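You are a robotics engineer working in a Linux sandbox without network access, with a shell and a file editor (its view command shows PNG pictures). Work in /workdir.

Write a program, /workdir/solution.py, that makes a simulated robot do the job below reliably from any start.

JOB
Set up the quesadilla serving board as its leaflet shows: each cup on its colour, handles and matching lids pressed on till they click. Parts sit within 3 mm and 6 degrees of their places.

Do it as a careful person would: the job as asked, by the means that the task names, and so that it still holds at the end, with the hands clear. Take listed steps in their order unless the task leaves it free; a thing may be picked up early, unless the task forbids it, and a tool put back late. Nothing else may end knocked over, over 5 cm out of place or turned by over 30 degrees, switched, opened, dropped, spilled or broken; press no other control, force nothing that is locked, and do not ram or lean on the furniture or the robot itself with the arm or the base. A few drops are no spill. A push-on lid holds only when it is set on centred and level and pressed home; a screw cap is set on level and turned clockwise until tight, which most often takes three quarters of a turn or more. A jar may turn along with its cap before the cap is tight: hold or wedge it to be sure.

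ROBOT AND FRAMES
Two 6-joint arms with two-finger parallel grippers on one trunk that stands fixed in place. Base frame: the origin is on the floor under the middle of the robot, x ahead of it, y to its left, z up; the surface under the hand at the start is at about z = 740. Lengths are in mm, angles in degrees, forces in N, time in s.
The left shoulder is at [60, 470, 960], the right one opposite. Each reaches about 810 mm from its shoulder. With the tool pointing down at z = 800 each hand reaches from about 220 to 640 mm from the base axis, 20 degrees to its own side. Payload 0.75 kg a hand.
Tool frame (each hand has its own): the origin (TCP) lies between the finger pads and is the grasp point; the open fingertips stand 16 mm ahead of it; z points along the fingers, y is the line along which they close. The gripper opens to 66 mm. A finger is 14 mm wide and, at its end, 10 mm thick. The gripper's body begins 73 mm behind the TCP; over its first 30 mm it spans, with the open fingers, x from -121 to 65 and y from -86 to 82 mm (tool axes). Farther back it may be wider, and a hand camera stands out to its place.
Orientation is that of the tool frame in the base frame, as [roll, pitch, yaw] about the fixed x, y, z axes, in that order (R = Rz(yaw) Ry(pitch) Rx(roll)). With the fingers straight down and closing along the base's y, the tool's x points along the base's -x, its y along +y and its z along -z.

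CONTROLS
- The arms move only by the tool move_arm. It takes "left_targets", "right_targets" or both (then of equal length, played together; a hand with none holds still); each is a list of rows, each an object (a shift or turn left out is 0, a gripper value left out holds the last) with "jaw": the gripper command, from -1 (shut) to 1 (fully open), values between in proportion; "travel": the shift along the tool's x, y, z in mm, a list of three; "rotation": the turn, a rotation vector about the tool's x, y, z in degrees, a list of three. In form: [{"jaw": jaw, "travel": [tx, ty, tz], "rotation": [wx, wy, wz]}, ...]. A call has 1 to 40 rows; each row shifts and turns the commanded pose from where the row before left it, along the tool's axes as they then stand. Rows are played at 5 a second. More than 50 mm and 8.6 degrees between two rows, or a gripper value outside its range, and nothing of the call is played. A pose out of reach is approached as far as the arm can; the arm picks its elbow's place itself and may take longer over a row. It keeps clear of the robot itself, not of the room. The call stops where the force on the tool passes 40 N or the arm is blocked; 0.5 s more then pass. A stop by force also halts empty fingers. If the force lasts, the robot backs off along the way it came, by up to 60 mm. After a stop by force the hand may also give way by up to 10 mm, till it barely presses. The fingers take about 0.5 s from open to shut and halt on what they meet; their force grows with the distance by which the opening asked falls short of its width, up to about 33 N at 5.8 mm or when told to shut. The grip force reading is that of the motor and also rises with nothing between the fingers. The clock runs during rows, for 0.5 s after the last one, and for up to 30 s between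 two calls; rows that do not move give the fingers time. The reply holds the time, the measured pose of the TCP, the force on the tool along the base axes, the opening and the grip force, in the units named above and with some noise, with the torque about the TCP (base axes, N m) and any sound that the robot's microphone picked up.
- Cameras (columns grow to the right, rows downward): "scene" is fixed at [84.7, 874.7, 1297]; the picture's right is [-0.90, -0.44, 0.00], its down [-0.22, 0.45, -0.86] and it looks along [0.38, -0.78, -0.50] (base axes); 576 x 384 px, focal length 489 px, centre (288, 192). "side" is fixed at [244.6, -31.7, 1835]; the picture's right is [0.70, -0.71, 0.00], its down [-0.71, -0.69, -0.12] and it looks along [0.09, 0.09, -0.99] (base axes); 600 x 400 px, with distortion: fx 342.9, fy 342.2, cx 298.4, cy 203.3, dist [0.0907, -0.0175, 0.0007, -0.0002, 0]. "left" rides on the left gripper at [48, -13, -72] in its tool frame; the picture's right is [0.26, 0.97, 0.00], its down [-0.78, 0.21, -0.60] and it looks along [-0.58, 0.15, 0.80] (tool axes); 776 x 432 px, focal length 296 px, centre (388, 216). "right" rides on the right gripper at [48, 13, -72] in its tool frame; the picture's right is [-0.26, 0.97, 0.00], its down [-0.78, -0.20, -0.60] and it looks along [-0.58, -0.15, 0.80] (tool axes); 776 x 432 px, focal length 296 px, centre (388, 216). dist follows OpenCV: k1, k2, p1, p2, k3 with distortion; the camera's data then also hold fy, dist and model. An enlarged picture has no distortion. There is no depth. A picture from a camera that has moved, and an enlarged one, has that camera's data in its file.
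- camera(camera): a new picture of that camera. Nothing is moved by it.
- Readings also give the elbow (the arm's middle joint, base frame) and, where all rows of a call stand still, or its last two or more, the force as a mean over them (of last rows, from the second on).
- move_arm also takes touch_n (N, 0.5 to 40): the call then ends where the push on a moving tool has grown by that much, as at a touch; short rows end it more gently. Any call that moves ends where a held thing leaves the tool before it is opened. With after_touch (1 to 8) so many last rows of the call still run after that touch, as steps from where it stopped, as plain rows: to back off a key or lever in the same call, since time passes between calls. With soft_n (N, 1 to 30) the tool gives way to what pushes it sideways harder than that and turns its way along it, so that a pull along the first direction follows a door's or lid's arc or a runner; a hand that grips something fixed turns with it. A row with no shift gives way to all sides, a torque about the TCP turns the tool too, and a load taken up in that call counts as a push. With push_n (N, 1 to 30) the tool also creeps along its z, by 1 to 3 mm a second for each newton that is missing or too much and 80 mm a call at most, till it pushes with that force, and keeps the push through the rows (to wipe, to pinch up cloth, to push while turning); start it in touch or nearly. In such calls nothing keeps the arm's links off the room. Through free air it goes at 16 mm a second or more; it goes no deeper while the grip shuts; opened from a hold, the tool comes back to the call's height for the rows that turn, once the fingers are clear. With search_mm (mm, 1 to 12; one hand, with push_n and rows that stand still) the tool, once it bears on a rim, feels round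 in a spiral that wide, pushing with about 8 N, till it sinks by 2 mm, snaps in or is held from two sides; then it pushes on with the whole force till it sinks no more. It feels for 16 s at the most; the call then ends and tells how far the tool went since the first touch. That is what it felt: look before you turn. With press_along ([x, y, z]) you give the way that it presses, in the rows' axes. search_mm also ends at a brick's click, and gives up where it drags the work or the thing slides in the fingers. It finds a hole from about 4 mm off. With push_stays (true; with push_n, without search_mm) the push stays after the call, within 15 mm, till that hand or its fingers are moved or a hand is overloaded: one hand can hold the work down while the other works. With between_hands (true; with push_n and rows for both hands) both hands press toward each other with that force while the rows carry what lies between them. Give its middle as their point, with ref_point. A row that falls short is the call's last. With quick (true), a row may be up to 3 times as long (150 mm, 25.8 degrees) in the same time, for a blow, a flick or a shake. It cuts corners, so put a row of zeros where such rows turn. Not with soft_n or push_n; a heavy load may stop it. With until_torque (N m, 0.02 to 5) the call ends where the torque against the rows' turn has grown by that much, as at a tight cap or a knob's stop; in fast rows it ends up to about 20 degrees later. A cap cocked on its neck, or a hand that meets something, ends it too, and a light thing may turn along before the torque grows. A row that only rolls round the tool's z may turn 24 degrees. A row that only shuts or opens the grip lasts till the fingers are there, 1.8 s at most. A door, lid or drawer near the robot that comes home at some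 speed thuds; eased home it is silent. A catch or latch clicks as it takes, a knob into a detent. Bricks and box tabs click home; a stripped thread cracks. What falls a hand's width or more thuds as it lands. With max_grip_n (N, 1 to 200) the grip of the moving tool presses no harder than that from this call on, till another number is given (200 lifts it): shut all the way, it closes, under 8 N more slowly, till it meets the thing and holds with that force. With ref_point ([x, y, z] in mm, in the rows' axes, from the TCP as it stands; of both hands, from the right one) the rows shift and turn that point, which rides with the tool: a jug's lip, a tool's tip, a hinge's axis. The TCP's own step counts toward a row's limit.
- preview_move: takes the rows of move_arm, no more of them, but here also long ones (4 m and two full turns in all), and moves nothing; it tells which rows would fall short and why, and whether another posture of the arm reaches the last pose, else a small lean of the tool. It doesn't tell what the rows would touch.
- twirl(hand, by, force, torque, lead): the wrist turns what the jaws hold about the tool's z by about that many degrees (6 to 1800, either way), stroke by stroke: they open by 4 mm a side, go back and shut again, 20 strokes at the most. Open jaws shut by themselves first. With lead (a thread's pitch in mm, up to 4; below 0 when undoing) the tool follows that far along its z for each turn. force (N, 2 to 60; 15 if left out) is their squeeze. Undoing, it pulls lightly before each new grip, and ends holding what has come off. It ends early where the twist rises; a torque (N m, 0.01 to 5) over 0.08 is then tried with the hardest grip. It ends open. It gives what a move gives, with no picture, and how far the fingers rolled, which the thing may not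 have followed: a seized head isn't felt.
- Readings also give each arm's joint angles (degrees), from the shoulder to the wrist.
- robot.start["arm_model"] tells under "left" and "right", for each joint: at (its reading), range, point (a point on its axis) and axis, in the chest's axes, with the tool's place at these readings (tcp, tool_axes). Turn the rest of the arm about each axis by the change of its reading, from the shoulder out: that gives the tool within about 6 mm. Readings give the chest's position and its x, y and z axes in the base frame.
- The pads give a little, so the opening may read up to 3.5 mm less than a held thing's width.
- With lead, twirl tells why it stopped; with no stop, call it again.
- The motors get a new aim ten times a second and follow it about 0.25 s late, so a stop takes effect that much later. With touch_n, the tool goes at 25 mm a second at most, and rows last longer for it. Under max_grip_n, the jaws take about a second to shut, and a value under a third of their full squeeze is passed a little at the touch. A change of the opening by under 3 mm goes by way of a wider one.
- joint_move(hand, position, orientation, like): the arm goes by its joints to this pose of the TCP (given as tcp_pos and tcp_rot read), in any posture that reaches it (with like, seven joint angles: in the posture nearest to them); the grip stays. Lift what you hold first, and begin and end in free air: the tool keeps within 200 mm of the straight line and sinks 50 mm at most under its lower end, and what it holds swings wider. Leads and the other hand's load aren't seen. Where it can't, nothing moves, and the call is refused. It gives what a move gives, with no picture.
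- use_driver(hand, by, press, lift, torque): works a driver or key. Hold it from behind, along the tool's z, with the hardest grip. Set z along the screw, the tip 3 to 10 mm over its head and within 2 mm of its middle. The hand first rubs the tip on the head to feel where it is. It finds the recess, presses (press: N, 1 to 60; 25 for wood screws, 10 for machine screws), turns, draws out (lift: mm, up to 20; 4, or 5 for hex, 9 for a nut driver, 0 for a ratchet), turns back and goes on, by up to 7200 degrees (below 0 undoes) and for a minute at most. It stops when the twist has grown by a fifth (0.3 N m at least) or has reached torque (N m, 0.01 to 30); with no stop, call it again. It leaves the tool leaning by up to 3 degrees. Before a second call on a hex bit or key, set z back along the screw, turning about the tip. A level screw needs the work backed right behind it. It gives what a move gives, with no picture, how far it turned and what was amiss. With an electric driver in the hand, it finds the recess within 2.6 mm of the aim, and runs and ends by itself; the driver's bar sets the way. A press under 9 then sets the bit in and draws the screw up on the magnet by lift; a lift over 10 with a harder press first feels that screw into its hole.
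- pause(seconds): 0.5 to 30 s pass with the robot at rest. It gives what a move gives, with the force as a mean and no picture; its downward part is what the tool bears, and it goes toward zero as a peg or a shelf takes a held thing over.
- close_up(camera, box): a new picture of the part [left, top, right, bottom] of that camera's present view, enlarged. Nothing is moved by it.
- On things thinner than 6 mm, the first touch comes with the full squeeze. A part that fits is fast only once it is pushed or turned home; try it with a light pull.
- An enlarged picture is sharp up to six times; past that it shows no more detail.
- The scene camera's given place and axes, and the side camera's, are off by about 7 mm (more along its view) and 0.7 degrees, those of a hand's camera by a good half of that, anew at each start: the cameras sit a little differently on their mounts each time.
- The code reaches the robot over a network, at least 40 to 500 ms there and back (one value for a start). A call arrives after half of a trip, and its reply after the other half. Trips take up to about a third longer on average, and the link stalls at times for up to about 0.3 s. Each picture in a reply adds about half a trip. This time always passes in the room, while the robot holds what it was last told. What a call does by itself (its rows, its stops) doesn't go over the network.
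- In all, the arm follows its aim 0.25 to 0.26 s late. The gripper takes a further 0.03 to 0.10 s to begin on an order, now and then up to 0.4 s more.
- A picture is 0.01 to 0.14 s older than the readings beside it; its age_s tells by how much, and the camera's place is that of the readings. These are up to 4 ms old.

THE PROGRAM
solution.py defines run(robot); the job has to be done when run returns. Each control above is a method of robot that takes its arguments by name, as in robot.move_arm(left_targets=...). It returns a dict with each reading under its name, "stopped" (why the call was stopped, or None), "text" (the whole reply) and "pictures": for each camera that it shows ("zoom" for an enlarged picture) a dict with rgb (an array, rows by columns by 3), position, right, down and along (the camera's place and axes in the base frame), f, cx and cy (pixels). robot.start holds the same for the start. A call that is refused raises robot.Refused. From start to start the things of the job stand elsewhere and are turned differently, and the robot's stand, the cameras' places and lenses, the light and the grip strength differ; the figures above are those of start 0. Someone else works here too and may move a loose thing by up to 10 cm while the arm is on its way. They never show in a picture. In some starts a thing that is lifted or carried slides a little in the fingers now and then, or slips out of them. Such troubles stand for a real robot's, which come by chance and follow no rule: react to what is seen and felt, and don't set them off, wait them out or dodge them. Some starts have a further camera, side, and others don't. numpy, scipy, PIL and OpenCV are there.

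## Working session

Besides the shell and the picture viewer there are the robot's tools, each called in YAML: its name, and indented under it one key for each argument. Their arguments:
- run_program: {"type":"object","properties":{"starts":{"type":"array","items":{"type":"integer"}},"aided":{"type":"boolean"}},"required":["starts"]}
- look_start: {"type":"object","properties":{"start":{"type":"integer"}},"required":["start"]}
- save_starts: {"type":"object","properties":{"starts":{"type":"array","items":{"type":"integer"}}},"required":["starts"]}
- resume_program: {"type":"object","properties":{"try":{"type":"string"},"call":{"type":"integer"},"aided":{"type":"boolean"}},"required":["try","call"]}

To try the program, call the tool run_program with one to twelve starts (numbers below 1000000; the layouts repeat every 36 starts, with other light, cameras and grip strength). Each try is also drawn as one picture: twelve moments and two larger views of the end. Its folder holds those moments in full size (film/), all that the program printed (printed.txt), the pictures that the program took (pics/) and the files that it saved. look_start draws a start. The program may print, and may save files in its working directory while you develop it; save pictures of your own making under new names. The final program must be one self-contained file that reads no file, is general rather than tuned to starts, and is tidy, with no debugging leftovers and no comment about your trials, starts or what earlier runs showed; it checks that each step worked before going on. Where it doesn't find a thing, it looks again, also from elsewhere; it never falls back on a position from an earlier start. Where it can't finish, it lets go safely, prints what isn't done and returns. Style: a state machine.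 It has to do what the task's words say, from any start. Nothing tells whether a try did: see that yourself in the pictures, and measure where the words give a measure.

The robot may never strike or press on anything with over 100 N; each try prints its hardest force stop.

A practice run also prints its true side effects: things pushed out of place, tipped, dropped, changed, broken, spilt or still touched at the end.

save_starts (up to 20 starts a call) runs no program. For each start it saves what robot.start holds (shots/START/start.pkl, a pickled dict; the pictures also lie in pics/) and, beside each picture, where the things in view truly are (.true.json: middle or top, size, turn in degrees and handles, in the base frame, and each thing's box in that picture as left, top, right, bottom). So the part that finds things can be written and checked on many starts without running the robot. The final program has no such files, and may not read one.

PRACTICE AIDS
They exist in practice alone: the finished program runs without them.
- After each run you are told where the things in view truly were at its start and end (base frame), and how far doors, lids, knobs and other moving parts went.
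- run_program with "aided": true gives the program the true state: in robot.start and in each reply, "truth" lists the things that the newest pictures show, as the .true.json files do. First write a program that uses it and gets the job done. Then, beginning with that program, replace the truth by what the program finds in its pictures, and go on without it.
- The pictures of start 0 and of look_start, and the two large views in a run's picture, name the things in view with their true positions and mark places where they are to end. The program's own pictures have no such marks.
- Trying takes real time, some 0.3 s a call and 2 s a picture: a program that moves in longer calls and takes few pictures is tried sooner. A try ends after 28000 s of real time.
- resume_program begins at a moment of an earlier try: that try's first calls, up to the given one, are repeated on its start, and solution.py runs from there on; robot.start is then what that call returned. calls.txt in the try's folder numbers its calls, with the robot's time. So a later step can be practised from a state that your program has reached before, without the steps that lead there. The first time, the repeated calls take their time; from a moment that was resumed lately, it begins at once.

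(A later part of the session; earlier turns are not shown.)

```bash
cd /workdir/dev; cat p7_job.py
```

```text
# ---------------------------------------------------------------- the job

State = enum.Enum("State", "CALIBRATE SURVEY CHOOSE SEARCH APPROACH GRASP ALIGN INSERT RELEASE CHECK RECOVER INSPECT FINISH DONE")
TRIES, SETBACKS = 8, 60
FOUND = 0.45
GIVES = (0.0, 3.0)
# How far each sort of part may be off after it has been put down: shifts and turns along its own axes.
PLAY = {"handle": (0.8, 0.8, 0.5, 0, 0, 1), "divider": (0.8, 0.8, 1.5, 0, 0, 1.5), "cup": (2.5, 2.5, 3, 7, 7, 0),
        "lid": (1.5, 1.5, 0.5, 0, 0, 0), "spoon": (0.5, 0.5, 0.5, 2, 2, 6), "quesadilla": (3, 3, 0.5, 1, 0, 2.5)}
CALIBRATION_SIGHTS = ((230, -50, 5), (220, 0, 35), (200, 100, 15), (210, 45, 28), (190, 10, 12))
SURVEY_SIGHTS = ((620, 70, 0), (640, 270, 0), (480, 290, 0), (330, 270, 0), (430, 250, 90))


class Job:
    """The state machine. Each state is a method that returns the next state."""

    def __init__(self, robot):
        self.robot, self.world = robot, World()
        self.arms = {hand: Arm(robot, hand) for hand in HANDS}
        self.arm = self.arms["right"]
        self.seats = [Seat(kind, local, self.world.board, kind.depth, n)
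                      for n, step in enumerate(LEAFLET_STEPS) for kind, local in step]
        self.pictures, self.hints, self.unchecked, self.loosened = [], [], [], set()
        self.goal = self.seat = self.origin = self.part = self.carry = self.aim = None
        self.calibrated = self.touched = False
        self.setbacks = self.inspections = 0

    def run(self):
        state = State.CALIBRATE
        while state is not State.DONE:
            try:
                state = self.step(state)
            except (Trouble, self.robot.Refused) as trouble:
                print(f"{state.name}: {trouble}")
                self.setbacks += 1
                state = State.DONE if state is State.FINISH else State.RECOVER if self.setbacks < SETBACKS else State.FINISH

    def step(self, state):
        return getattr(self, state.name.lower())()

    # ---- looking

    def use(self, hand):
        """Makes room for one arm by parking the other."""
        if self.arm.hand != hand:
            self.arm.travel(parked(self.arm.hand))
            self.arms[hand].take({**self.arm.reply, "text": ""})
            self.arm = self.arms[hand]
            self.arm.lose_command()
        return self.arm

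    def peer(self, point, distance, yaw=0.0, lean=0.0):
        """A view of a point from the hand in use, if it can reach a place for that."""
        arm = self.arm
        T = peering(arm.hand, point, distance, yaw, lean)
        if T is None:
            return None
        arm.travel(T, None if arm.load else WIDE_OPEN)
        view = arm.look()
        view.blockers += [(arm.load.kind.shape, arm.load.T)] if arm.load else []
        return view

    def lose(self, thing):
        """Gives up what is known of a thing's place, and looks there first."""
        self.hints.insert(0, thing.T[:3, 3])
        if thing is self.world.board:
            self.world.board_yaw = yaw_of(thing.T)
        thing.carrier = thing.local = None

    def refit(self, thing, views, shifted, turned):
        """Corrects the pose of a thing on the table by some views, or finds that it has gone."""
        fit = self.world.fit_standing(views, thing, thing.T, shifted, turned)
        if fit.support < FOUND:
            self.world.mistaken.append((thing.kind, thing.T))
            self.lose(thing)
            raise Trouble(f"the {thing.kind.title} is not where it was")
        thing.put(fit.T)

    def refit_load(self, view):
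        """Finds how the held part sits between the fingers now."""
        part, fits = self.arm.load, []
        T = view.tool @ clamped(self.carry.held, inv(part.local))
        rock = 0.8 if part.kind.round else 0.5
        for slide in (1.0, 5.0):
            spread = about(view.tool @ PADS, T, [slide, 0.4, slide, rock, 1.4 * slide, rock])
            spread[5] *= not part.kind.round
            fits.append(self.world.fit([view], part, T, spread))
        fit = fits[fits[1].support > max(fits[0].support + 0.1, 0.5)]
        if fit.support > 0.35:
            part.put(fit.T, self.arm)

    # ---- finding the things

    def calibrate(self):
        """Finds the board and, by views of it from many sides, where each hand truly is."""
        self.pictures, sightings, board = [], [], None
        for hand in HANDS:
            arm, side = self.use(hand), SIDE[hand]
            first = (400, (40, 160, -80)[self.setbacks % 3], BOARD_Z) if board is None else board[:3, 3]
            for yaw in (45, -20, 90):
                if self.peer(first, 320, yaw * side, 14) and arm.calibration.fit_mount(arm.picture, round(arm.opening)):
                    break
            view = arm.calibration.view(arm.picture, fingers(round(arm.opening)))
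            if board is None:
                board = sweep_board(view, Plan(200, 640, -340, 340, 3.0), np.arange(0, 360, 4), BOARD.shape.marks)[0][1]
            board = self.sight_board(view, board, sightings)
            for x, y, yaw in SURVEY_SIGHTS:
                point = (x, board[1, 3] + y * side - 40 * (side < 0), TABLE_Z)
                if self.peer(point, 300, yaw * side - heading(hand, point), 8 * (x > 600)):
                    self.pictures.append((arm, arm.picture))
        self.world.board.put(board)
        self.calibrated = True
        return State.SURVEY

    def sight_board(self, view, board, sightings):
        """Adds the sightings of the arm in use, beginning with the given view; returns the board's pose."""
        arm, count, misses = self.arm, 0, 0
        for sight in (None,) + CALIBRATION_SIGHTS:
            view = self.peer(board[:3, 3], sight[0], sight[1] * SIDE[arm.hand], sight[2]) if sight else view
            if view:
                self.pictures.append((arm, arm.picture))
                spread = np.array([8, 8, 8, 2.5, 2.5, 2.5]) * (0.4 if count else 1)
                fit = track([view], BOARD.shape, board, about(view.tool, board, spread))
                if fit.support < 0.6:
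                    misses += 1
                else:
                    sightings.append(Sighting(arm.calibration, view, fit))
                    board, misfit = calibrate([each.calibration for each in self.arms.values()], sightings, board)
                    count += 1
            if misses > 1 or count and misfit.max() > 3:
                raise Trouble("the views of the board do not agree")
        if count < 3:
            raise Trouble(f"the {arm.hand} hand sees too little of the board")
        return board

    def survey(self):
        """Finds the parts in the pictures taken so far."""
        views = [arm.calibration.view(picture, fingers(round(WIDE_OPEN))) for arm, picture in self.pictures]
        middle = self.world.board.T[1, 3]
        self.hints = self.world.find(views, Plan(220, 780, middle - 540, middle + 440, 3.0), 0.52)
        return State.CHOOSE

    def search(self):
        """Looks for the missing things at the next likely place."""
        x, y = self.hints.pop(0)[:2]
        if not self.arm.load and y * SIDE[self.arm.hand] < (-110 if x < 520 else -30):
            self.use("left" if y > 0 else "right")
        views = [self.peer((x, y, TABLE_Z), 330, yaw, 10) for yaw in (-50, 50)]
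        views = [view for view in views if view]
        if views:
            self.world.find(views, Plan(max(x - 260, 200), min(x + 260, 780), y - 260, y + 260, 3.0), 0.46)
        return State.CHOOSE

    def comb(self):
        """Plans a search of the whole table."""
        places = [np.array([x, y]) for x in (370, 600) for y in range(-540, 541, 180)]
        self.hints = sorted(places, key=lambda place: (place[1] * SIDE[self.arm.hand] < 0, abs(place[1])))

    # ---- deciding

    def choose(self):
        """Decides which part goes where next, and by which hand."""
        world = self.world
        if not world.missing():
            self.hints = []
        if self.hints:
            return State.SEARCH
        if self.arm.load:
            return self.go_on_with_load()
        self.note_pops()
        if self.unchecked and world.board.located:
            return State.CHECK
        due = [seat for seat in self.seats if not seat.part and seat.tries < TRIES and not self.lacks_cup(seat)]
        if not due:
            return State.INSPECT
        due = [seat for seat in due if seat.step == due[0].step]
        seated = [seat.part for seat in self.seats]
        loose = [part for part in world.things(*seated) if any(part.kind is seat.kind for seat in due)]
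        ready = [seat for seat in due if any(part.kind is seat.kind for part in loose)]
        if not ready or not world.board.located:
            for seat in due:
                seat.tries += TRIES // 2
            self.comb()
            return State.CHOOSE
        gaps = {seat: [apart(seat.T, part.T) for part in loose] for seat in ready}
        self.goal = goal = max(ready, key=lambda seat: (seat.tries > 0 and min(gaps[seat]) < 12, sum(gaps[seat])))
        loose = [part for part in loose if part.kind is goal.kind]
        loose = [part for part in loose if apart(part.T, goal.T) < 12] or loose
        for give in GIVES:
            self.part, self.carry, self.seat = plan_move(world, loose, goal, self.stops(goal), give)
            if self.part:
                return State.APPROACH
        raise Trouble(f"no way found to bring a {goal.kind.title} to its place")

    def note_pops(self):
        """A pop means that a pressed part near the hand may have come loose: it is to be pressed again."""
        for place in [place for sound, place in self.arm.sounds if sound == "pop"]:
            for seat in self.seats:
                if seat.kind.clicks and seat.part and seat.part.located and apart(seat.T, place) < 100:
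                    self.loosened.add(seat.part)
                    seat.part, seat.tries = None, seat.tries + 1
        self.arm.sounds = []

    def cup_under(self, seat):
        return next(other for other in self.seats if other.kind is CUPS[seat.kind.colour]).part

    def lacks_cup(self, seat):
        return seat.kind.name == "lid" and not self.cup_under(seat)

    def stops(self, goal):
        """Free places where a part can be put down on its way to the goal."""
        kind, board, rack = goal.kind, self.world.board, self.world.rack
        stops = [Seat(kind, local, rack, RACK.height - local[2, 3]) for other, local in RACK_SEATS if other is kind]
        if kind in (DIVIDER, SPOON, QUESADILLA):
            stops += [seat for seat in self.seats if seat.kind is kind and seat is not goal]
        if kind.colour:
            stops += [Seat(kind, flat(u, v, 0, yaw), board) for u, v in ((-85, -72), (-85, 72), (-40, -72), (-40, 72))
                      for yaw in ((0,) if kind is not HANDLE else (0, 30, -30))]
        return [stop for stop in stops if stop.located and self.world.is_free(Thing(kind), stop.T, stop.carrier)]

    def delivery(self, seat):
        """The grip with which the held part can be brought to a seat."""
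        part = self.arm.load
        grip = letting_go(part.kind, inv(part.local))
        for give in GIVES if seat.located else ():
            best = stance(Room(self.world.things(part), give), self.arm.hand, part.kind, seat.T, [grip], True)
            if best is not NO_GRIP:
                return best
        return NO_GRIP

    def go_on_with_load(self):
        """Goes on with the held part; if its place can't be reached, it is put down at a stop, or put back."""
        goal, found = self.goal, self.world.board.located
        if not found and goal.tries < TRIES:
            goal.tries += TRIES // 2
            self.comb()
            return State.CHOOSE
        for seat in ([self.seat] + self.stops(goal) if found and goal.tries < TRIES else []) + [self.origin]:
            grip = self.delivery(seat)
            if grip is not NO_GRIP and goal.tries < 2 * TRIES:
                goal.tries += seat is not self.seat
                self.seat, self.aim = seat, shift(seat.correction) @ grip.pose @ self.arm.load.local
                return State.ALIGN
        return State.FINISH

    # ---- taking a part

    def approach(self):
        """Goes over the part, and makes sure of its pose from far and from near."""
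        part, arm, grip = self.part, self.use(self.carry.hand), self.carry.grip.pose
        planned, views = part.T, []
        arm.travel(looking(arm.hand, part.kind, part.T @ grip, False), WIDE_OPEN)
        for near in (False, True):
            if near:
                arm.move(looking(arm.hand, part.kind, part.T @ grip, True), 14, rest=2)
            views = views * (part.kind is QUESADILLA) + [arm.look()]
            self.refit(part.carrier or part, views, *((1.5, 1.2) if near else (5, 4)))
            if part.carrier is self.world.board:
                fit = self.world.fit(views, part, part.T, [2, 2, 0, 0, 0, 0 if part.kind.round else 2])
                part.put(fit.T, part.carrier)
            if apart(part.T, planned) > 12:
                return State.CHOOSE
        return State.GRASP

    def grasp(self):
        arm, part, grip = self.arm, self.part, self.carry.grip
        kind, T = part.kind, part.T @ grip.pose
        arm.move(shift(z=12) @ T @ shift(z=-8), 4, jaws=grip.opening, rest=2)
        arm.move(shift(z=5) @ T, 6)
        arm.settle(T, 1.8)
        slid = offset(grip.pose, inv(part.T) @ arm.tool)
        if norm(slid[:3]) > 5:
            raise Trouble(f"the hand does not get to the {kind.title}")
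        arm.set_jaws(0, kind.squeeze)
        if not arm.holds(kind):
            arm.play([{}] * 5)
        if not arm.holds(kind):
            self.lose(part)
            raise Trouble(f"the fingers missed the {kind.title}")
        sunk = part.carrier.kind.height - part.local[2, 3] if part.carrier else 0.0
        self.origin = Seat(kind, part.local, part.carrier, sunk * (sunk > 3))
        arm.load, part.carrier, part.local = part, arm, clamped(self.carry.held, nudge(self.carry.held, slid))
        if part in self.loosened and apart(part.T, self.goal.T) < 5:
            arm.move(shift(z=5) @ arm.tool, 2.5, learn=False)
            if arm.press(20) or not arm.sounds:
                self.seat, self.aim = self.goal, inv(self.goal.T) @ self.origin.T
                return State.RELEASE
        arm.lift(45)
        if not arm.holds(kind):
            raise Trouble(f"the {kind.title} has left the fingers")
        return State.CHOOSE

    # ---- placing it

    def target(self):
        """The pose that the part is to have."""
        T = self.seat.T @ self.aim
        if self.seat is self.goal and self.seat.kind.name == "lid":
            T[:2, 3] = self.cup_under(self.seat).T[:2, 3]
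        return T

    def above(self, height):
        """The tool's pose that holds the part so high over its place."""
        return shift(z=height) @ self.target() @ inv(self.arm.load.local)

    def height(self):
        return self.arm.load.T[2, 3] - self.target()[2, 3]

    def sight(self, shifted, turned):
        """Measures the held part and its place in one picture."""
        arm, world = self.arm, self.world
        if not arm.holds(arm.load.kind):
            raise Trouble(f"the {arm.load.kind.title} has left the fingers")
        view = arm.look()
        self.refit_load(view)
        if self.seat.carrier:
            self.refit(self.seat.carrier, [view], shifted, turned)
        if self.seat is self.goal and self.seat.kind.name == "lid":
            cup = self.cup_under(self.seat)
            fit = world.fit([view], cup, cup.T, [0.7, 0.7, 0, 0, 0, 0])
            if fit.support > FOUND and fit.seen > 15:
                cup.put(fit.T, world.board)

    def align(self):
        """Carries the part over its place and brings it in line with it."""
        arm, depth = self.arm, self.seat.depth
        top = max(apply(thing.T, thing.kind.shape.corners)[:, 2].max() for thing in self.world.things(arm.load))
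        arm.travel(self.above(max(top + 8 - self.target()[2, 3], depth + 26)))
        self.sight(3, 2)
        arm.move(self.above(depth + 11), 8)
        self.sight(1, 0.6)
        if self.height() > depth + 22:
            raise Trouble(f"something holds up the {arm.load.kind.title}")
        arm.move(self.above(depth + 6), 3)
        return State.INSERT

    def insert(self):
        """Lowers the part into its place and, if it is of that sort, presses it home."""
        kind = self.seat.kind
        if self.seat is self.goal and kind.clicks:
            self.press_on()
        elif self.seat.depth and kind is not QUESADILLA:
            self.push_in()
        else:
            self.set_down()
        T = self.arm.load.T
        if not self.arm.clicked() and not (-9 < self.height() < 4 and apart(T, self.target()) < 6 and lean_of(T) < 9):
            raise Trouble(f"the {kind.title} does not go down into its place")
        return State.RELEASE

    def enter(self):
        """Lowers the part till it is just in its seat, or rests lightly on the rim."""
        self.arm.settle(self.above(self.seat.depth + 3), 1.0)
        if not self.arm.clicked():
            self.arm.move(self.above(self.seat.depth - 3.5), 1.5, learn=False)

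    def feel(self, force):
        return self.arm.press(force, search_mm=3 + min(self.goal.tries, 4) / 2)

    def push_in(self):
        self.enter()
        self.arm.press(3)
        if self.height() > 4:
            self.feel(7)
            self.sight(1, 0.6)

    def press_on(self):
        arm = self.arm
        self.enter()
        clicked = arm.clicked() or self.feel(14)
        if not clicked and self.height() < 3 and apart(arm.load.T, self.target()) < 3:
            clicked = arm.press(22)
        if not clicked:
            raise Trouble(f"the {self.seat.kind.title} did not click")

    def set_down(self):
        arm, depth = self.arm, self.seat.depth
        if depth:
            arm.settle(self.above(depth + 3), 1.3)
        arm.move(self.above(4), 3)
        arm.settle(self.above(1), 0.9)
        if self.height() > 3.5 and apart(arm.load.T, self.target()) < 3:
            arm.press(3)
        if self.height() > 3.5 and apart(arm.load.T, self.target()) < 3:
            self.feel(6)

    def release(self):
        arm, part, seat = self.arm, self.arm.load, self.seat
        if part in self.loosened:
            self.loosened.remove(part)
            arm.sounds = []
        arm.set_jaws(letting_go(part.kind, None).opening)
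        part.put(self.target(), seat.carrier)
        self.touched = True
        arm.load, self.unchecked, T = None, [(part, seat)] if seat.carrier is self.world.board else [], arm.tool
        if seat is self.goal and part.kind.clicks:
            seat.part = part
        arm.lift(32)
        arm.move(looking(arm.hand, part.kind, T, False), 15, jaws=WIDE_OPEN, rest=2, learn=False)
        return State.CHOOSE

    # ---- checking

    def check(self):
        """Looks whether parts of one sort have stayed where they were put."""
        kind = self.unchecked[0][0].kind
        checked = [(part, seat) for part, seat in self.unchecked if part.kind is kind]
        views = self.views_of([part for part, _ in checked])
        self.unchecked = [pair for pair in self.unchecked if pair not in checked]
        for part, seat in checked:
            seen = self.measure(views, part)
            if kind.clicks and seat.part:
                continue
            if seat.step is not None and (seat is self.goal or seat.part):
                seat.part = part if seen and self.is_in_place(part, seat) else None
                if not seat.part:
                    seat.tries += 1
                    seat.correction -= 0.7 * offset(seat.local, part.local)[0] * (kind is QUESADILLA)
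            if not seen:
                print(f"A {kind.title} has not stayed where it was put.")
                self.lose(part)
        return State.CHOOSE

    def views_of(self, parts):
        """Views of parts on the board, each brought in line with the board."""
        board, kind, views = self.world.board, parts[0].kind, []
        point = np.mean([apply(part.T, (0, 0, kind.height / 2)) for part in parts], 0)
        near = len(parts) == 1 and norm(self.arm.tool[:3, 3] - point) < 140
        if not near and point[1] * SIDE[self.arm.hand] < -120:
            self.use("left" if point[1] > 0 else "right")
        across = (yaw_of(board.T) - heading(self.arm.hand, point) + 90) % 180 - 90
        sights = [] if near and kind not in (SPOON, QUESADILLA) else [(170, across)] if near else [(220, across), (270, 0)]
        for sight in [None] * near + sights:
            view = self.peer(point, *sight) if sight else self.arm.look()
            if view:
                self.refit(board, [view], 2, 1)
                views.append((view, inv(board.T) @ view.frame))
        for view, frame in views:
            view.frame = board.T @ frame
        return [view for view, _ in views]

    def measure(self, views, part):
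        """Corrects the pose of a part on the board; tells whether it is there, as far as the views show."""
        fit = self.world.fit(views, part, part.T, PLAY[part.kind.name])
        if fit.seen < 10:
            return True
        if fit.support > FOUND:
            part.put(fit.T, self.world.board)
        return fit.support > 0.35

    def is_in_place(self, part, seat):
        """Whether a part is within its bounds; one with much play has to be well within them at first."""
        kind = part.kind
        bound = 1.9 if kind in (SPOON, QUESADILLA) and seat.tries < 4 and not seat.part else 2.9
        points = [(0, 0, 0), (0, 0, kind.height / 2)]
        away = np.linalg.norm(apply(part.local, points) - apply(seat.local, points), axis=1).max()
        turned = min(norm(offset(seat.local @ turn(2, yaw), part.local)[3:]) for yaw in (0, 180))
        return away < bound + kind.round and (lean_of(part.local) if kind.round else turned) < 2 * bound

    def recover(self):
        """After a setback: gets the hand clear, and notes a part that it has lost."""
        arm, part = self.arm, self.arm.load
        if self.goal:
            self.goal.tries += 1
        arm.play([{}] * 2)
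        if part and part.kind.clicks and arm.clicked():
            return State.RELEASE
        if part and not arm.holds(part.kind):
            self.lose(part)
            arm.load = None
        if not arm.load and arm.opening < WIDE_OPEN - 8:
            arm.set_jaws(arm.opening + 8)
        arm.anchored = False
        if arm.tool[2, 3] < CLEAR_Z + 20:
            arm.lift(40)
        return State.CHOOSE if self.calibrated else State.CALIBRATE

    def inspect(self):
        """Has the parts that stand loosely looked at once more, since placing one may have moved another."""
        self.inspections += 1
        if self.touched and self.inspections < 5:
            self.unchecked = [(seat.part, seat) for seat in self.seats if seat.part and seat.kind in (SPOON, QUESADILLA)]
        self.touched = False
        return State.CHOOSE if self.unchecked and self.world.board.located else State.FINISH

    def finish(self):
        """Puts down what is still held, takes the hands away and tells what isn't done."""
        arm = self.arm
        for seat in self.seats:
            if not seat.part:
                print(f"Not done: a {seat.kind.title} is not in its place.")
        if arm.load:
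            for _ in range(4):
                arm.press(3)
            arm.set_jaws(arm.opening + 12)
            arm.load = None
            arm.lift(40)
        arm.travel(parked(arm.hand))
        return State.DONE


def run(robot):
    Job(robot).run()
```

```bash
cd /workdir/dev; cat p1_geom.py
```

```text
import collections
import enum
import functools
import re

import cv2
import numpy as np
from scipy.optimize import least_squares
from scipy.spatial import ConvexHull
from scipy.spatial.transform import Rotation

# ---------------------------------------------------------------- geometry (mm, degrees)

RAD = np.pi / 180
GRAIN = 0.75
UP = np.array([0.0, 0.0, 1.0])
DOWN = np.diag([-1.0, 1.0, -1.0])


def rot(vector):
    return Rotation.from_rotvec(np.asarray(vector, float) * RAD).as_matrix()


def rotvec(R):
    return Rotation.from_matrix(R[..., :3, :3]).as_rotvec() / RAD


def turn(axis, angle):
    """The 4x4 turn about coordinate axis 0, 1 or 2."""
    T, c, s = np.eye(4), np.cos(angle * RAD), np.sin(angle * RAD)
    i, j = (axis + 1) % 3, (axis + 2) % 3
    T[i, i], T[i, j], T[j, i], T[j, j] = c, -s, s, c
    return T


def pose(R=None, p=(0, 0, 0)):
    T = np.eye(4)
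    if R is not None:
        T[:3, :3] = R
    T[:3, 3] = p
    return T


def shift(x=0.0, y=0.0, z=0.0):
    return pose(None, (x, y, z))


def flat(x, y, z, yaw=0.0):
    return shift(x, y, z) @ turn(2, yaw)


def inv(T):
    return pose(T[:3, :3].T, -T[:3, :3].T @ T[:3, 3])


def apply(T, points):
    return np.asarray(points, float) @ T[:3, :3].T + T[:3, 3]


def nudge(T, d):
    """T shifted by d[:3] and turned by d[3:], both in its own axes."""
    return T @ pose(rot(d[3:]), d[:3])


def offset(A, B):
    """The nudge that takes A to B."""
    D = inv(A) @ B
    return np.r_[D[:3, 3], rotvec(D)]


def yaw_of(T):
    return np.arctan2(T[1, 0], T[0, 0]) / RAD


def lean_of(T):
    return np.arccos(np.clip(T[2, 2], -1, 1)) / RAD


def norm(v):
    return float(np.linalg.norm(v))


def apart(A, B):
    return norm((A - B)[:2, 3])


def unit(v):
    return v / (np.linalg.norm(v, axis=-1, keepdims=True) + 1e-12)


# ---------------------------------------------------------------- arm kinematics

HANDS = ("left", "right")
SIDE = {"left": 1, "right": -1}
SHOULDER = {hand: np.array([60.0, 470.0 * SIDE[hand], 960.0]) for hand in HANDS}
UPPER_ARM, FOREARM, HAND_LENGTH = 305.85, 300.0, 199.7
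REACH = 597.0


def forward(hand, q):
    T = pose(None, SHOULDER[hand]) @ turn(2, q[0]) @ turn(1, q[1]) @ shift(UPPER_ARM)
    T = T @ turn(1, q[2]) @ shift(FOREARM) @ turn(0, q[3]) @ turn(1, q[4]) @ turn(0, q[5])
    return T @ shift(HAND_LENGTH) @ turn(1, 90)


def wrist(hand, T):
    """The wrist's centre, seen from the shoulder."""
    return T[..., :3, 3] - HAND_LENGTH * T[..., :3, 2] - SHOULDER[hand]


def inverse(hand, T):
    w = wrist(hand, T)
    cos = np.clip((w @ w - UPPER_ARM ** 2 - FOREARM ** 2) / (2 * UPPER_ARM * FOREARM), -1, 1)
    elbow = np.arccos(cos)
    pitch = -np.arctan2(w[2], norm(w[:2])) - np.arctan2(FOREARM * np.sin(elbow), UPPER_ARM + FOREARM * cos)
    q = np.array([np.arctan2(w[1], w[0]), pitch, elbow]) / RAD
    M = (turn(2, q[0]) @ turn(1, q[1] + q[2])).T @ pose(T[:3, :3]) @ turn(1, -90)
    rest = [np.arctan2(M[1, 0], -M[2, 0]), np.arccos(np.clip(M[0, 0], -1, 1)), np.arctan2(M[0, 1], M[0, 2])]
    return np.r_[q, np.array(rest) / RAD]


def nominal_mount(hand):
    """The hand camera's frame (right, down, along) in the tool frame, before calibration."""
    s = SIDE[hand]
    U, _, V = np.linalg.svd([[0.256 * s, -0.7757, -0.5768], [0.9667, 0.2054 * s, 0.1528 * s], [0, -0.5966, 0.8024]])
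    return pose(U @ V, (48.2, -12.8 * s, -72.6))


# ---------------------------------------------------------------- shapes

class Solid:
    """A convex piece: its corners, its planes, and samples along its edges."""

    def __init__(self, points, step=2.0, drawn=True):
        points = np.asarray(points, float)
        hull = ConvexHull(points)
        self.corners = points[hull.vertices]
        self.planes = np.unique(hull.equations.round(4), axis=0)
        self.centre = (self.corners.min(0) + self.corners.max(0)) / 2
        self.radius = np.linalg.norm(self.corners - self.centre, axis=1).max()
        rows = []
        for i, facet in enumerate(hull.simplices if drawn else []):
            for k, j in enumerate(hull.neighbors[i]):
                n1, n2 = hull.equations[i, :3], hull.equations[j, :3]
                if j > i and n1 @ n2 < 0.9995:
                    a, b = points[np.delete(facet, k)]
                    count = max(1, round(norm(b - a) / step))
                    rows += [np.r_[a + (b - a) * (m + 0.5) / count, unit(b - a), n1, n2, norm(b - a) / count / step]
                             for m in range(count)]
        self.edges = np.array(rows).reshape(-1, 13)
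        self.struts = points[np.vstack([hull.simplices[:, :2], hull.simplices[:, 1:], hull.simplices[:, ::2]])]

    def depth(self, points):
        """How far each point lies outside (negative: inside), by the nearest plane."""
        return (points @ self.planes[:, :3].T + self.planes[:, 3]).max(1)

    def hides(self, eye, points, margin):
        """Which points are hidden from the eye by this piece, grown by the margin."""
        rays = points - eye
        along = np.clip(rays @ (self.centre - eye) / (rays * rays).sum(1), 0, 1)
        near = np.linalg.norm(eye + along[:, None] * rays - self.centre, axis=1) < self.radius + margin + 1
        if near.any():
            start = self.planes[:, :3] @ eye + self.planes[:, 3] - margin
            slope = rays[near] @ self.planes[:, :3].T
            t = -start / np.where(np.abs(slope) < 1e-9, 1e-9, slope)
            enter = np.where(slope < 0, t, 0).max(1)
            near[near] = enter < np.where(slope >= 0, t, 1).min(1).clip(None, 1)
        return near


def box(x0, x1, y0, y1, z0, z1):
    return np.array([(x, y, z) for x in (x0, x1) for y in (y0, y1) for z in (z0, z1)], float)


def ring(radius, count):
    a = np.arange(count) * 2 * np.pi / count
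    return np.c_[radius * np.cos(a), radius * np.sin(a), 0 * a]


def lathe(profile, sides=32, x=0.0, y=0.0):
    a = np.arange(sides) * 2 * np.pi / sides
    grow = 2 / (1 + np.cos(np.pi / sides))
    return np.vstack([np.c_[x + r * grow * np.cos(a), y + r * grow * np.sin(a), z + 0 * a] for r, z in profile])


def slab(outline, thickness):
    """An outline in the x-z plane, thickened along y."""
    return np.array([(x, y, z) for x, z in outline for y in (-thickness / 2, thickness / 2)], float)


def loop(points, step, contrast=(0, 0, 0), weight=1.0, trim=0.0):
    """Marks along a closed outline on a level face: place, tangent, inward way, contrast, weight."""
    points, rows = np.asarray(points, float), []
    for a, b in zip(points, np.roll(points, -1, 0)):
        length, t = norm(b - a), unit(b - a)
        count = max(1, round((length - 2 * trim) / step))
        rows += [np.r_[a + t * (trim + (length - 2 * trim) * (m + 0.5) / count), t, np.cross(UP, t), contrast, weight]
                 for m in range(count)]
    return np.array(rows)


def circle(x, y, z, r, step, contrast=(0, 0, 0), weight=1.0):
    sides = max(8, round(2 * np.pi * r / step))
    a = np.arange(sides) * 2 * np.pi / sides
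    r = r / np.cos(np.pi / sides)
    return loop(np.c_[x + r * np.cos(a), y + r * np.sin(a), z + 0 * a], 1e3, contrast, weight)


class Shape:
    """Convex pieces with drawn marks on them. The contrast of an edge is the way in which the
    colour features change when going inward across it; all zero if that isn't known."""

    def __init__(self, solids, marks=(), contrast=(0, 0, 0), crease=0.5):
        self.solids, self.contrasts, self.crease = solids, np.broadcast_to(contrast, (len(solids), 3)), crease
        self.marks = np.vstack(marks) if len(marks) else np.zeros((0, 13))
        self.corners = np.vstack([s.corners for s in solids])

    def skin(self):
        """Points on the surface, about 3 mm apart along the edges."""
        points = np.vstack([np.linspace(a, b, 2 + int(norm(b - a) / 3)) for s in self.solids for a, b in s.struts])
        return points[np.unique(np.floor(points / 3), axis=0, return_index=True)[1]]

    def hides(self, eye, points, margin):
        hidden = np.zeros(len(points), bool)
        for solid in self.solids:
            hidden |= solid.hides(eye, points, margin)
        return hidden

    def seen_marks(self, eye):
        marks = self.marks[self.marks[:, 2] < eye[2]]
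        return marks[~self.hides(eye, marks[:, :3], -0.3)]

    def outline(self, eye):
        """All edge samples that can be seen from the eye, in the form of marks."""
        found = [self.seen_marks(eye)]
        for solid, contrast in zip(self.solids, self.contrasts):
            E = solid.edges
            front1, front2 = (((eye - E[:, :3]) * E[:, k:k + 3]).sum(1) > 0 for k in (6, 9))
            rim = front1 != front2
            keep = rim | (front1 & front2 & ((E[:, 6:9] * E[:, 9:12]).sum(1) < 0.6) & (self.crease > 0))
            E, rim = E[keep], rim[keep]
            seen, backed = np.ones(len(E), bool), np.zeros(len(E), bool)
            beyond = E[:, :3] + 100 * unit(E[:, :3] - eye)
            for other in self.solids:
                if other is not solid and len(E):
                    seen &= ~other.hides(eye, E[:, :3], 0.2)
                    backed |= other.hides(eye, beyond, 0.0)
            free = rim & ~backed
            marks = np.c_[E[:, :6], -(E[:, 6:9] + E[:, 9:12]), free[:, None] * contrast,
                          E[:, 12] * np.where(free, 1.0, self.crease)]
            found.append(marks[seen & (marks[:, 12] > 0)])
        return np.vstack(found)


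class Group:
    """Shapes that stand fixed to each other, each with its pose in the group's frame. The first counts most."""

    def __init__(self, members):
        self.members = members
        self.corners = np.vstack([apply(T, shape.corners) for shape, T in members])

    def outline(self, eye):
        found = []
        for i, (shape, T) in enumerate(self.members):
            marks = shape.outline(apply(inv(T), eye))
            marks = np.c_[apply(T, marks[:, :3]), marks[:, 3:6] @ T[:3, :3].T, marks[:, 6:9] @ T[:3, :3].T, marks[:, 9:]]
            found.append(np.c_[marks[:, :12], marks[:, 12] * (0.4 if i else 1), np.full(len(marks), i)])
        marks = np.vstack(found)
        for i, (shape, T) in enumerate(self.members):
            back = inv(T)
            marks = marks[~shape.hides(apply(back, eye), apply(back, marks[:, :3]), 0.3) | (marks[:, 13] == i)]
        return marks[:, :13]


# ---------------------------------------------------------------- pictures and model fitting

def camera_frame(picture):
    U, _, V = np.linalg.svd(np.array([picture["right"], picture["down"], picture["along"]]).T)
    return pose(U @ V, picture["position"])


class View:
    """A picture with its camera frame and its colour features (brightness, redness, yellowness)."""

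    def __init__(self, picture, frame, blockers=()):
        self.frame, self.blockers = frame, list(blockers)
        self.f, self.centre = picture["f"], np.array([picture["cx"], picture["cy"]]) - 0.5
        rgb = picture["rgb"].astype(np.float32)
        self.size = np.array(rgb.shape[1::-1])
        self.rgb = rgb / max(np.percentile(rgb[::4, ::4].mean(2), 88), 8.0)
        log = np.log(self.rgb + 0.06)
        light = 2 * np.sqrt(self.rgb @ np.float32([0.3, 0.59, 0.11]) + 0.01)
        self.features = np.dstack([light, 0.7 * (log[..., 0] - log[..., 1]), 0.7 * (log[..., 1] - log[..., 2])])
        self.blurred, self.classes = {}, {}

    @property
    def eye(self):
        return self.frame[:3, 3]

    def smooth(self, sigma):
        sigma = round(sigma * 5) / 5
        if sigma not in self.blurred:
            self.blurred[sigma] = cv2.GaussianBlur(self.features, (0, 0), sigma)
        return self.blurred[sigma]

    def free(self):
        """The pixels that no blocker covers."""
        mask = np.ones(self.size[::-1], np.uint8)
        for shape, T in self.blockers:
            for solid in shape.solids:
                corners = apply(T, solid.corners)
                if ((corners - self.eye) @ self.frame[:3, 2]).max() > 0:
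                    hull = cv2.convexHull(self.project(corners).clip(-3e4, 3e4).astype(np.int32))
                    cv2.fillConvexPoly(mask, hull, 0)
        return cv2.erode(mask, np.ones((7, 7)))

    def project(self, points):
        X = apply(inv(self.frame), points)
        return self.centre + self.f * X[..., :2] / np.maximum(X[..., 2:], 1.0)

    def cast(self, pixels, z):
        """Where the rays through the pixels meet the level plane at height z."""
        pixels = np.asarray(pixels, float)
        rays = np.c_[(pixels - self.centre) / self.f, np.ones(len(pixels))] @ self.frame[:3, :3].T
        return self.eye + rays * ((z - self.eye[2]) / np.minimum(rays[:, 2], -1e-3))[:, None]

    def sees(self, points, blockers=(), margin=1.5):
        uv = self.project(points)
        seen = ((uv > 3) & (uv < self.size - 4)).all(1) & ((points - self.eye) @ self.frame[:3, 2] > 15)
        for shape, T in self.blockers + list(blockers):
            if seen.any():
                back = inv(T)
                seen[seen] = ~shape.hides(apply(back, self.eye), apply(back, points[seen]), margin)
        return seen

    def sample(self, pixels, sigma=0.6):
        return cv2.remap(self.smooth(sigma), np.atleast_3d(pixels).astype(np.float32), None, cv2.INTER_LINEAR,
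                         borderMode=cv2.BORDER_REPLICATE)


class Edges:
    """The edges that a shape at a pose should show in a view, and how they move when it is nudged.
    They are measured in grains: pixels, or more than that where a pixel is finer than the shapes are true."""

    def __init__(self, view, shape, T, blockers):
        marks = shape.outline(apply(inv(T), view.eye))
        self.total = marks[:, 12].sum()
        marks = marks[view.sees(apply(T, marks[:, :3]), blockers)]
        self.view, self.marks, self.contrast = view, marks, marks[:, 9:12]
        M = inv(view.frame) @ T
        X, R = apply(M, marks[:, :3]), M[:3, :3]
        self.uv = view.centre + view.f * X[:, :2] / X[:, 2:]
        tangent = marks[:, 3:6] @ R.T
        tangent = tangent[:, :2] - X[:, :2] / X[:, 2:] * tangent[:, 2:]
        self.weight = marks[:, 12] * np.clip(1.5 * np.linalg.norm(tangent, axis=1), 0, 1)
        self.tangent = unit(tangent)
        normal = self.tangent[:, ::-1] * (1, -1)
        slope = np.c_[normal, -(normal * X[:, :2]).sum(1) / X[:, 2]] * (view.f / X[:, 2:]) @ R
        inward = np.where((slope * marks[:, 6:9]).sum(1) < 0, -1.0, 1.0)[:, None]
        grain = np.clip(GRAIN * view.f / X[:, 2:], 1, 2.4)
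        self.normal, slope = normal * inward * grain, slope * inward / grain
        self.tangent, self.blur = self.tangent * grain, 0.6 * np.median(grain) if len(X) else 0.6
        self.jacobian = np.c_[slope, np.cross(marks[:, :3], slope) * RAD]

    def responses(self, half, step):
        """Edge strength along each sample's normal, at 2 * half + 1 places."""
        k = np.arange(-half - 1, half + 2) * step
        line = self.uv[:, None] + k[None, :, None] * self.normal[:, None]
        along = 1.3 * step * self.tangent[:, None]
        values = sum(self.view.sample(line + s * along, self.blur * step) for s in (-1, 0, 1)) / 3
        change = (values[:, 2:] - values[:, :-2]) / 2
        strength = np.linalg.norm(change, axis=2)
        signed = (change * self.contrast[:, None]).sum(2)
        known = self.contrast.any(1)[:, None]
        inside = ((line > 0) & (line < self.view.size - 1)).all(2)[:, 1:-1]
        return np.where(known, np.sqrt(np.clip(signed, 0, None) * strength), strength) * inside


class Fit:
    """A fitted pose with its support (share of the seen edges found) and its information matrix."""

    def __init__(self, T, support=0.0, seen=0.0, share=0.0, information=None):
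        self.T, self.support, self.seen, self.share = T, support, seen, share
        self.information = np.zeros((6, 6)) if information is None else information


def search(edges, spread, start, rng):
    """The best nudge (in standard deviations) over whole response profiles, by cross-entropy search."""
    moves = np.hstack([e.jacobian.T for e in edges]).T @ spread
    step = float(np.clip(np.percentile(np.linalg.norm(moves, axis=1), 80) / 8, 1.0, 6.0))
    half = 30
    table = np.vstack([e.responses(half, step) for e in edges])
    table = table / (table + 0.04)
    table = (table - table.mean(1, keepdims=True)) * np.concatenate([e.weight for e in edges])[:, None]
    table[:, [0, -1]] = 0
    pick = rng.permutation(len(table))[:350]
    table, moves = table[pick].astype(np.float32), (moves[pick] / step).astype(np.float32)
    rows = np.arange(len(table)) * table.shape[1]
    scale = np.abs(table).max(1).sum() + 1e-6

    def score(z):
        index = np.clip(z.astype(np.float32) @ moves.T + (half + 0.5), 0, 2 * half).astype(np.int32)
        return table.ravel()[index + rows].sum(1) / scale - 0.006 * ((z + start) ** 2).sum(1)

    n = spread.shape[1]
    z = np.vstack([np.zeros(n), rng.normal(size=(4000, n)) * rng.choice([0.4, 0.9, 1.4], (4000, 1)) - start])
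    for width in (0.35, 0.2, 0.12, 0.07, 0.04):
        elite = z[np.argsort(-score(z))[:24]]
        z = np.vstack([elite, np.repeat(elite, 30, 0) + rng.normal(size=(720, n)) * width])
    return z[np.argmax(score(z))], step


def track(views, shape, T, sigma, blockers=(), coarse=True):
    """Fits a shape to one or more views. sigma holds the prior's standard deviations of a nudge
    of T, or is a matrix whose columns are such nudges."""
    sigma = np.asarray(sigma, float)
    spread = np.diag(sigma)[:, sigma > 0] if sigma.ndim == 1 else sigma
    z, rng, step = np.zeros(spread.shape[1]), np.random.default_rng(0), 1.0

    def edges_now():
        found = [Edges(view, shape, nudge(T, spread @ z), blockers) for view in views]
        return [e for e in found if len(e.uv)]

    for narrow in (1.0, 0.35) if coarse else ():
        edges = edges_now()
        if sum(len(e.uv) for e in edges) < 8:
            return Fit(T)
        dz, step = search(edges, spread * narrow, z * (narrow == 1), rng)
        z = z + dz * narrow
    for half, step in ((4, min(max(step, 1.5), 3.0)), (4, 1.0), (3, 1.0)):
        edges = edges_now()
        if sum(len(e.uv) for e in edges) < 8:
            return Fit(T)
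        table = np.vstack([e.responses(half, step) for e in edges])
        rows = np.arange(len(table))
        peak = (table * np.exp(-0.5 * (np.arange(-half, half + 1) / half) ** 2))[:, 1:-1].argmax(1) + 1
        a, b, c = table[rows, peak - 1], table[rows, peak], table[rows, peak + 1]
        found = (peak - half + np.clip((a - c) / (2 * (a - 2 * b + c) - 1e-9), -1, 1)) * step
        weight = np.concatenate([e.weight for e in edges])
        quality = b ** 2 / (b ** 2 + 0.02 ** 2) * (b > 0.9 * np.maximum(a, c))
        J = np.vstack([e.jacobian for e in edges])
        A, dz = J @ spread, 0 * z
        for _ in range(6):
            agree = quality / (1 + ((found - A @ dz) / (0.45 * half * step)) ** 2) ** 2
            w = weight * agree * min(1.0, 60 / weight.sum())
            dz = np.linalg.solve(A.T @ (A * w[:, None]) + np.eye(len(z)), A.T @ (w * found) - z)
        z = z + dz
    seen = sum(e.marks[:, 12].sum() for e in edges)
    return Fit(nudge(T, spread @ z), float(weight @ agree / weight.sum()), float(weight.sum()),
               float(seen / sum(e.total for e in edges)), J.T @ (J * w[:, None]))
```

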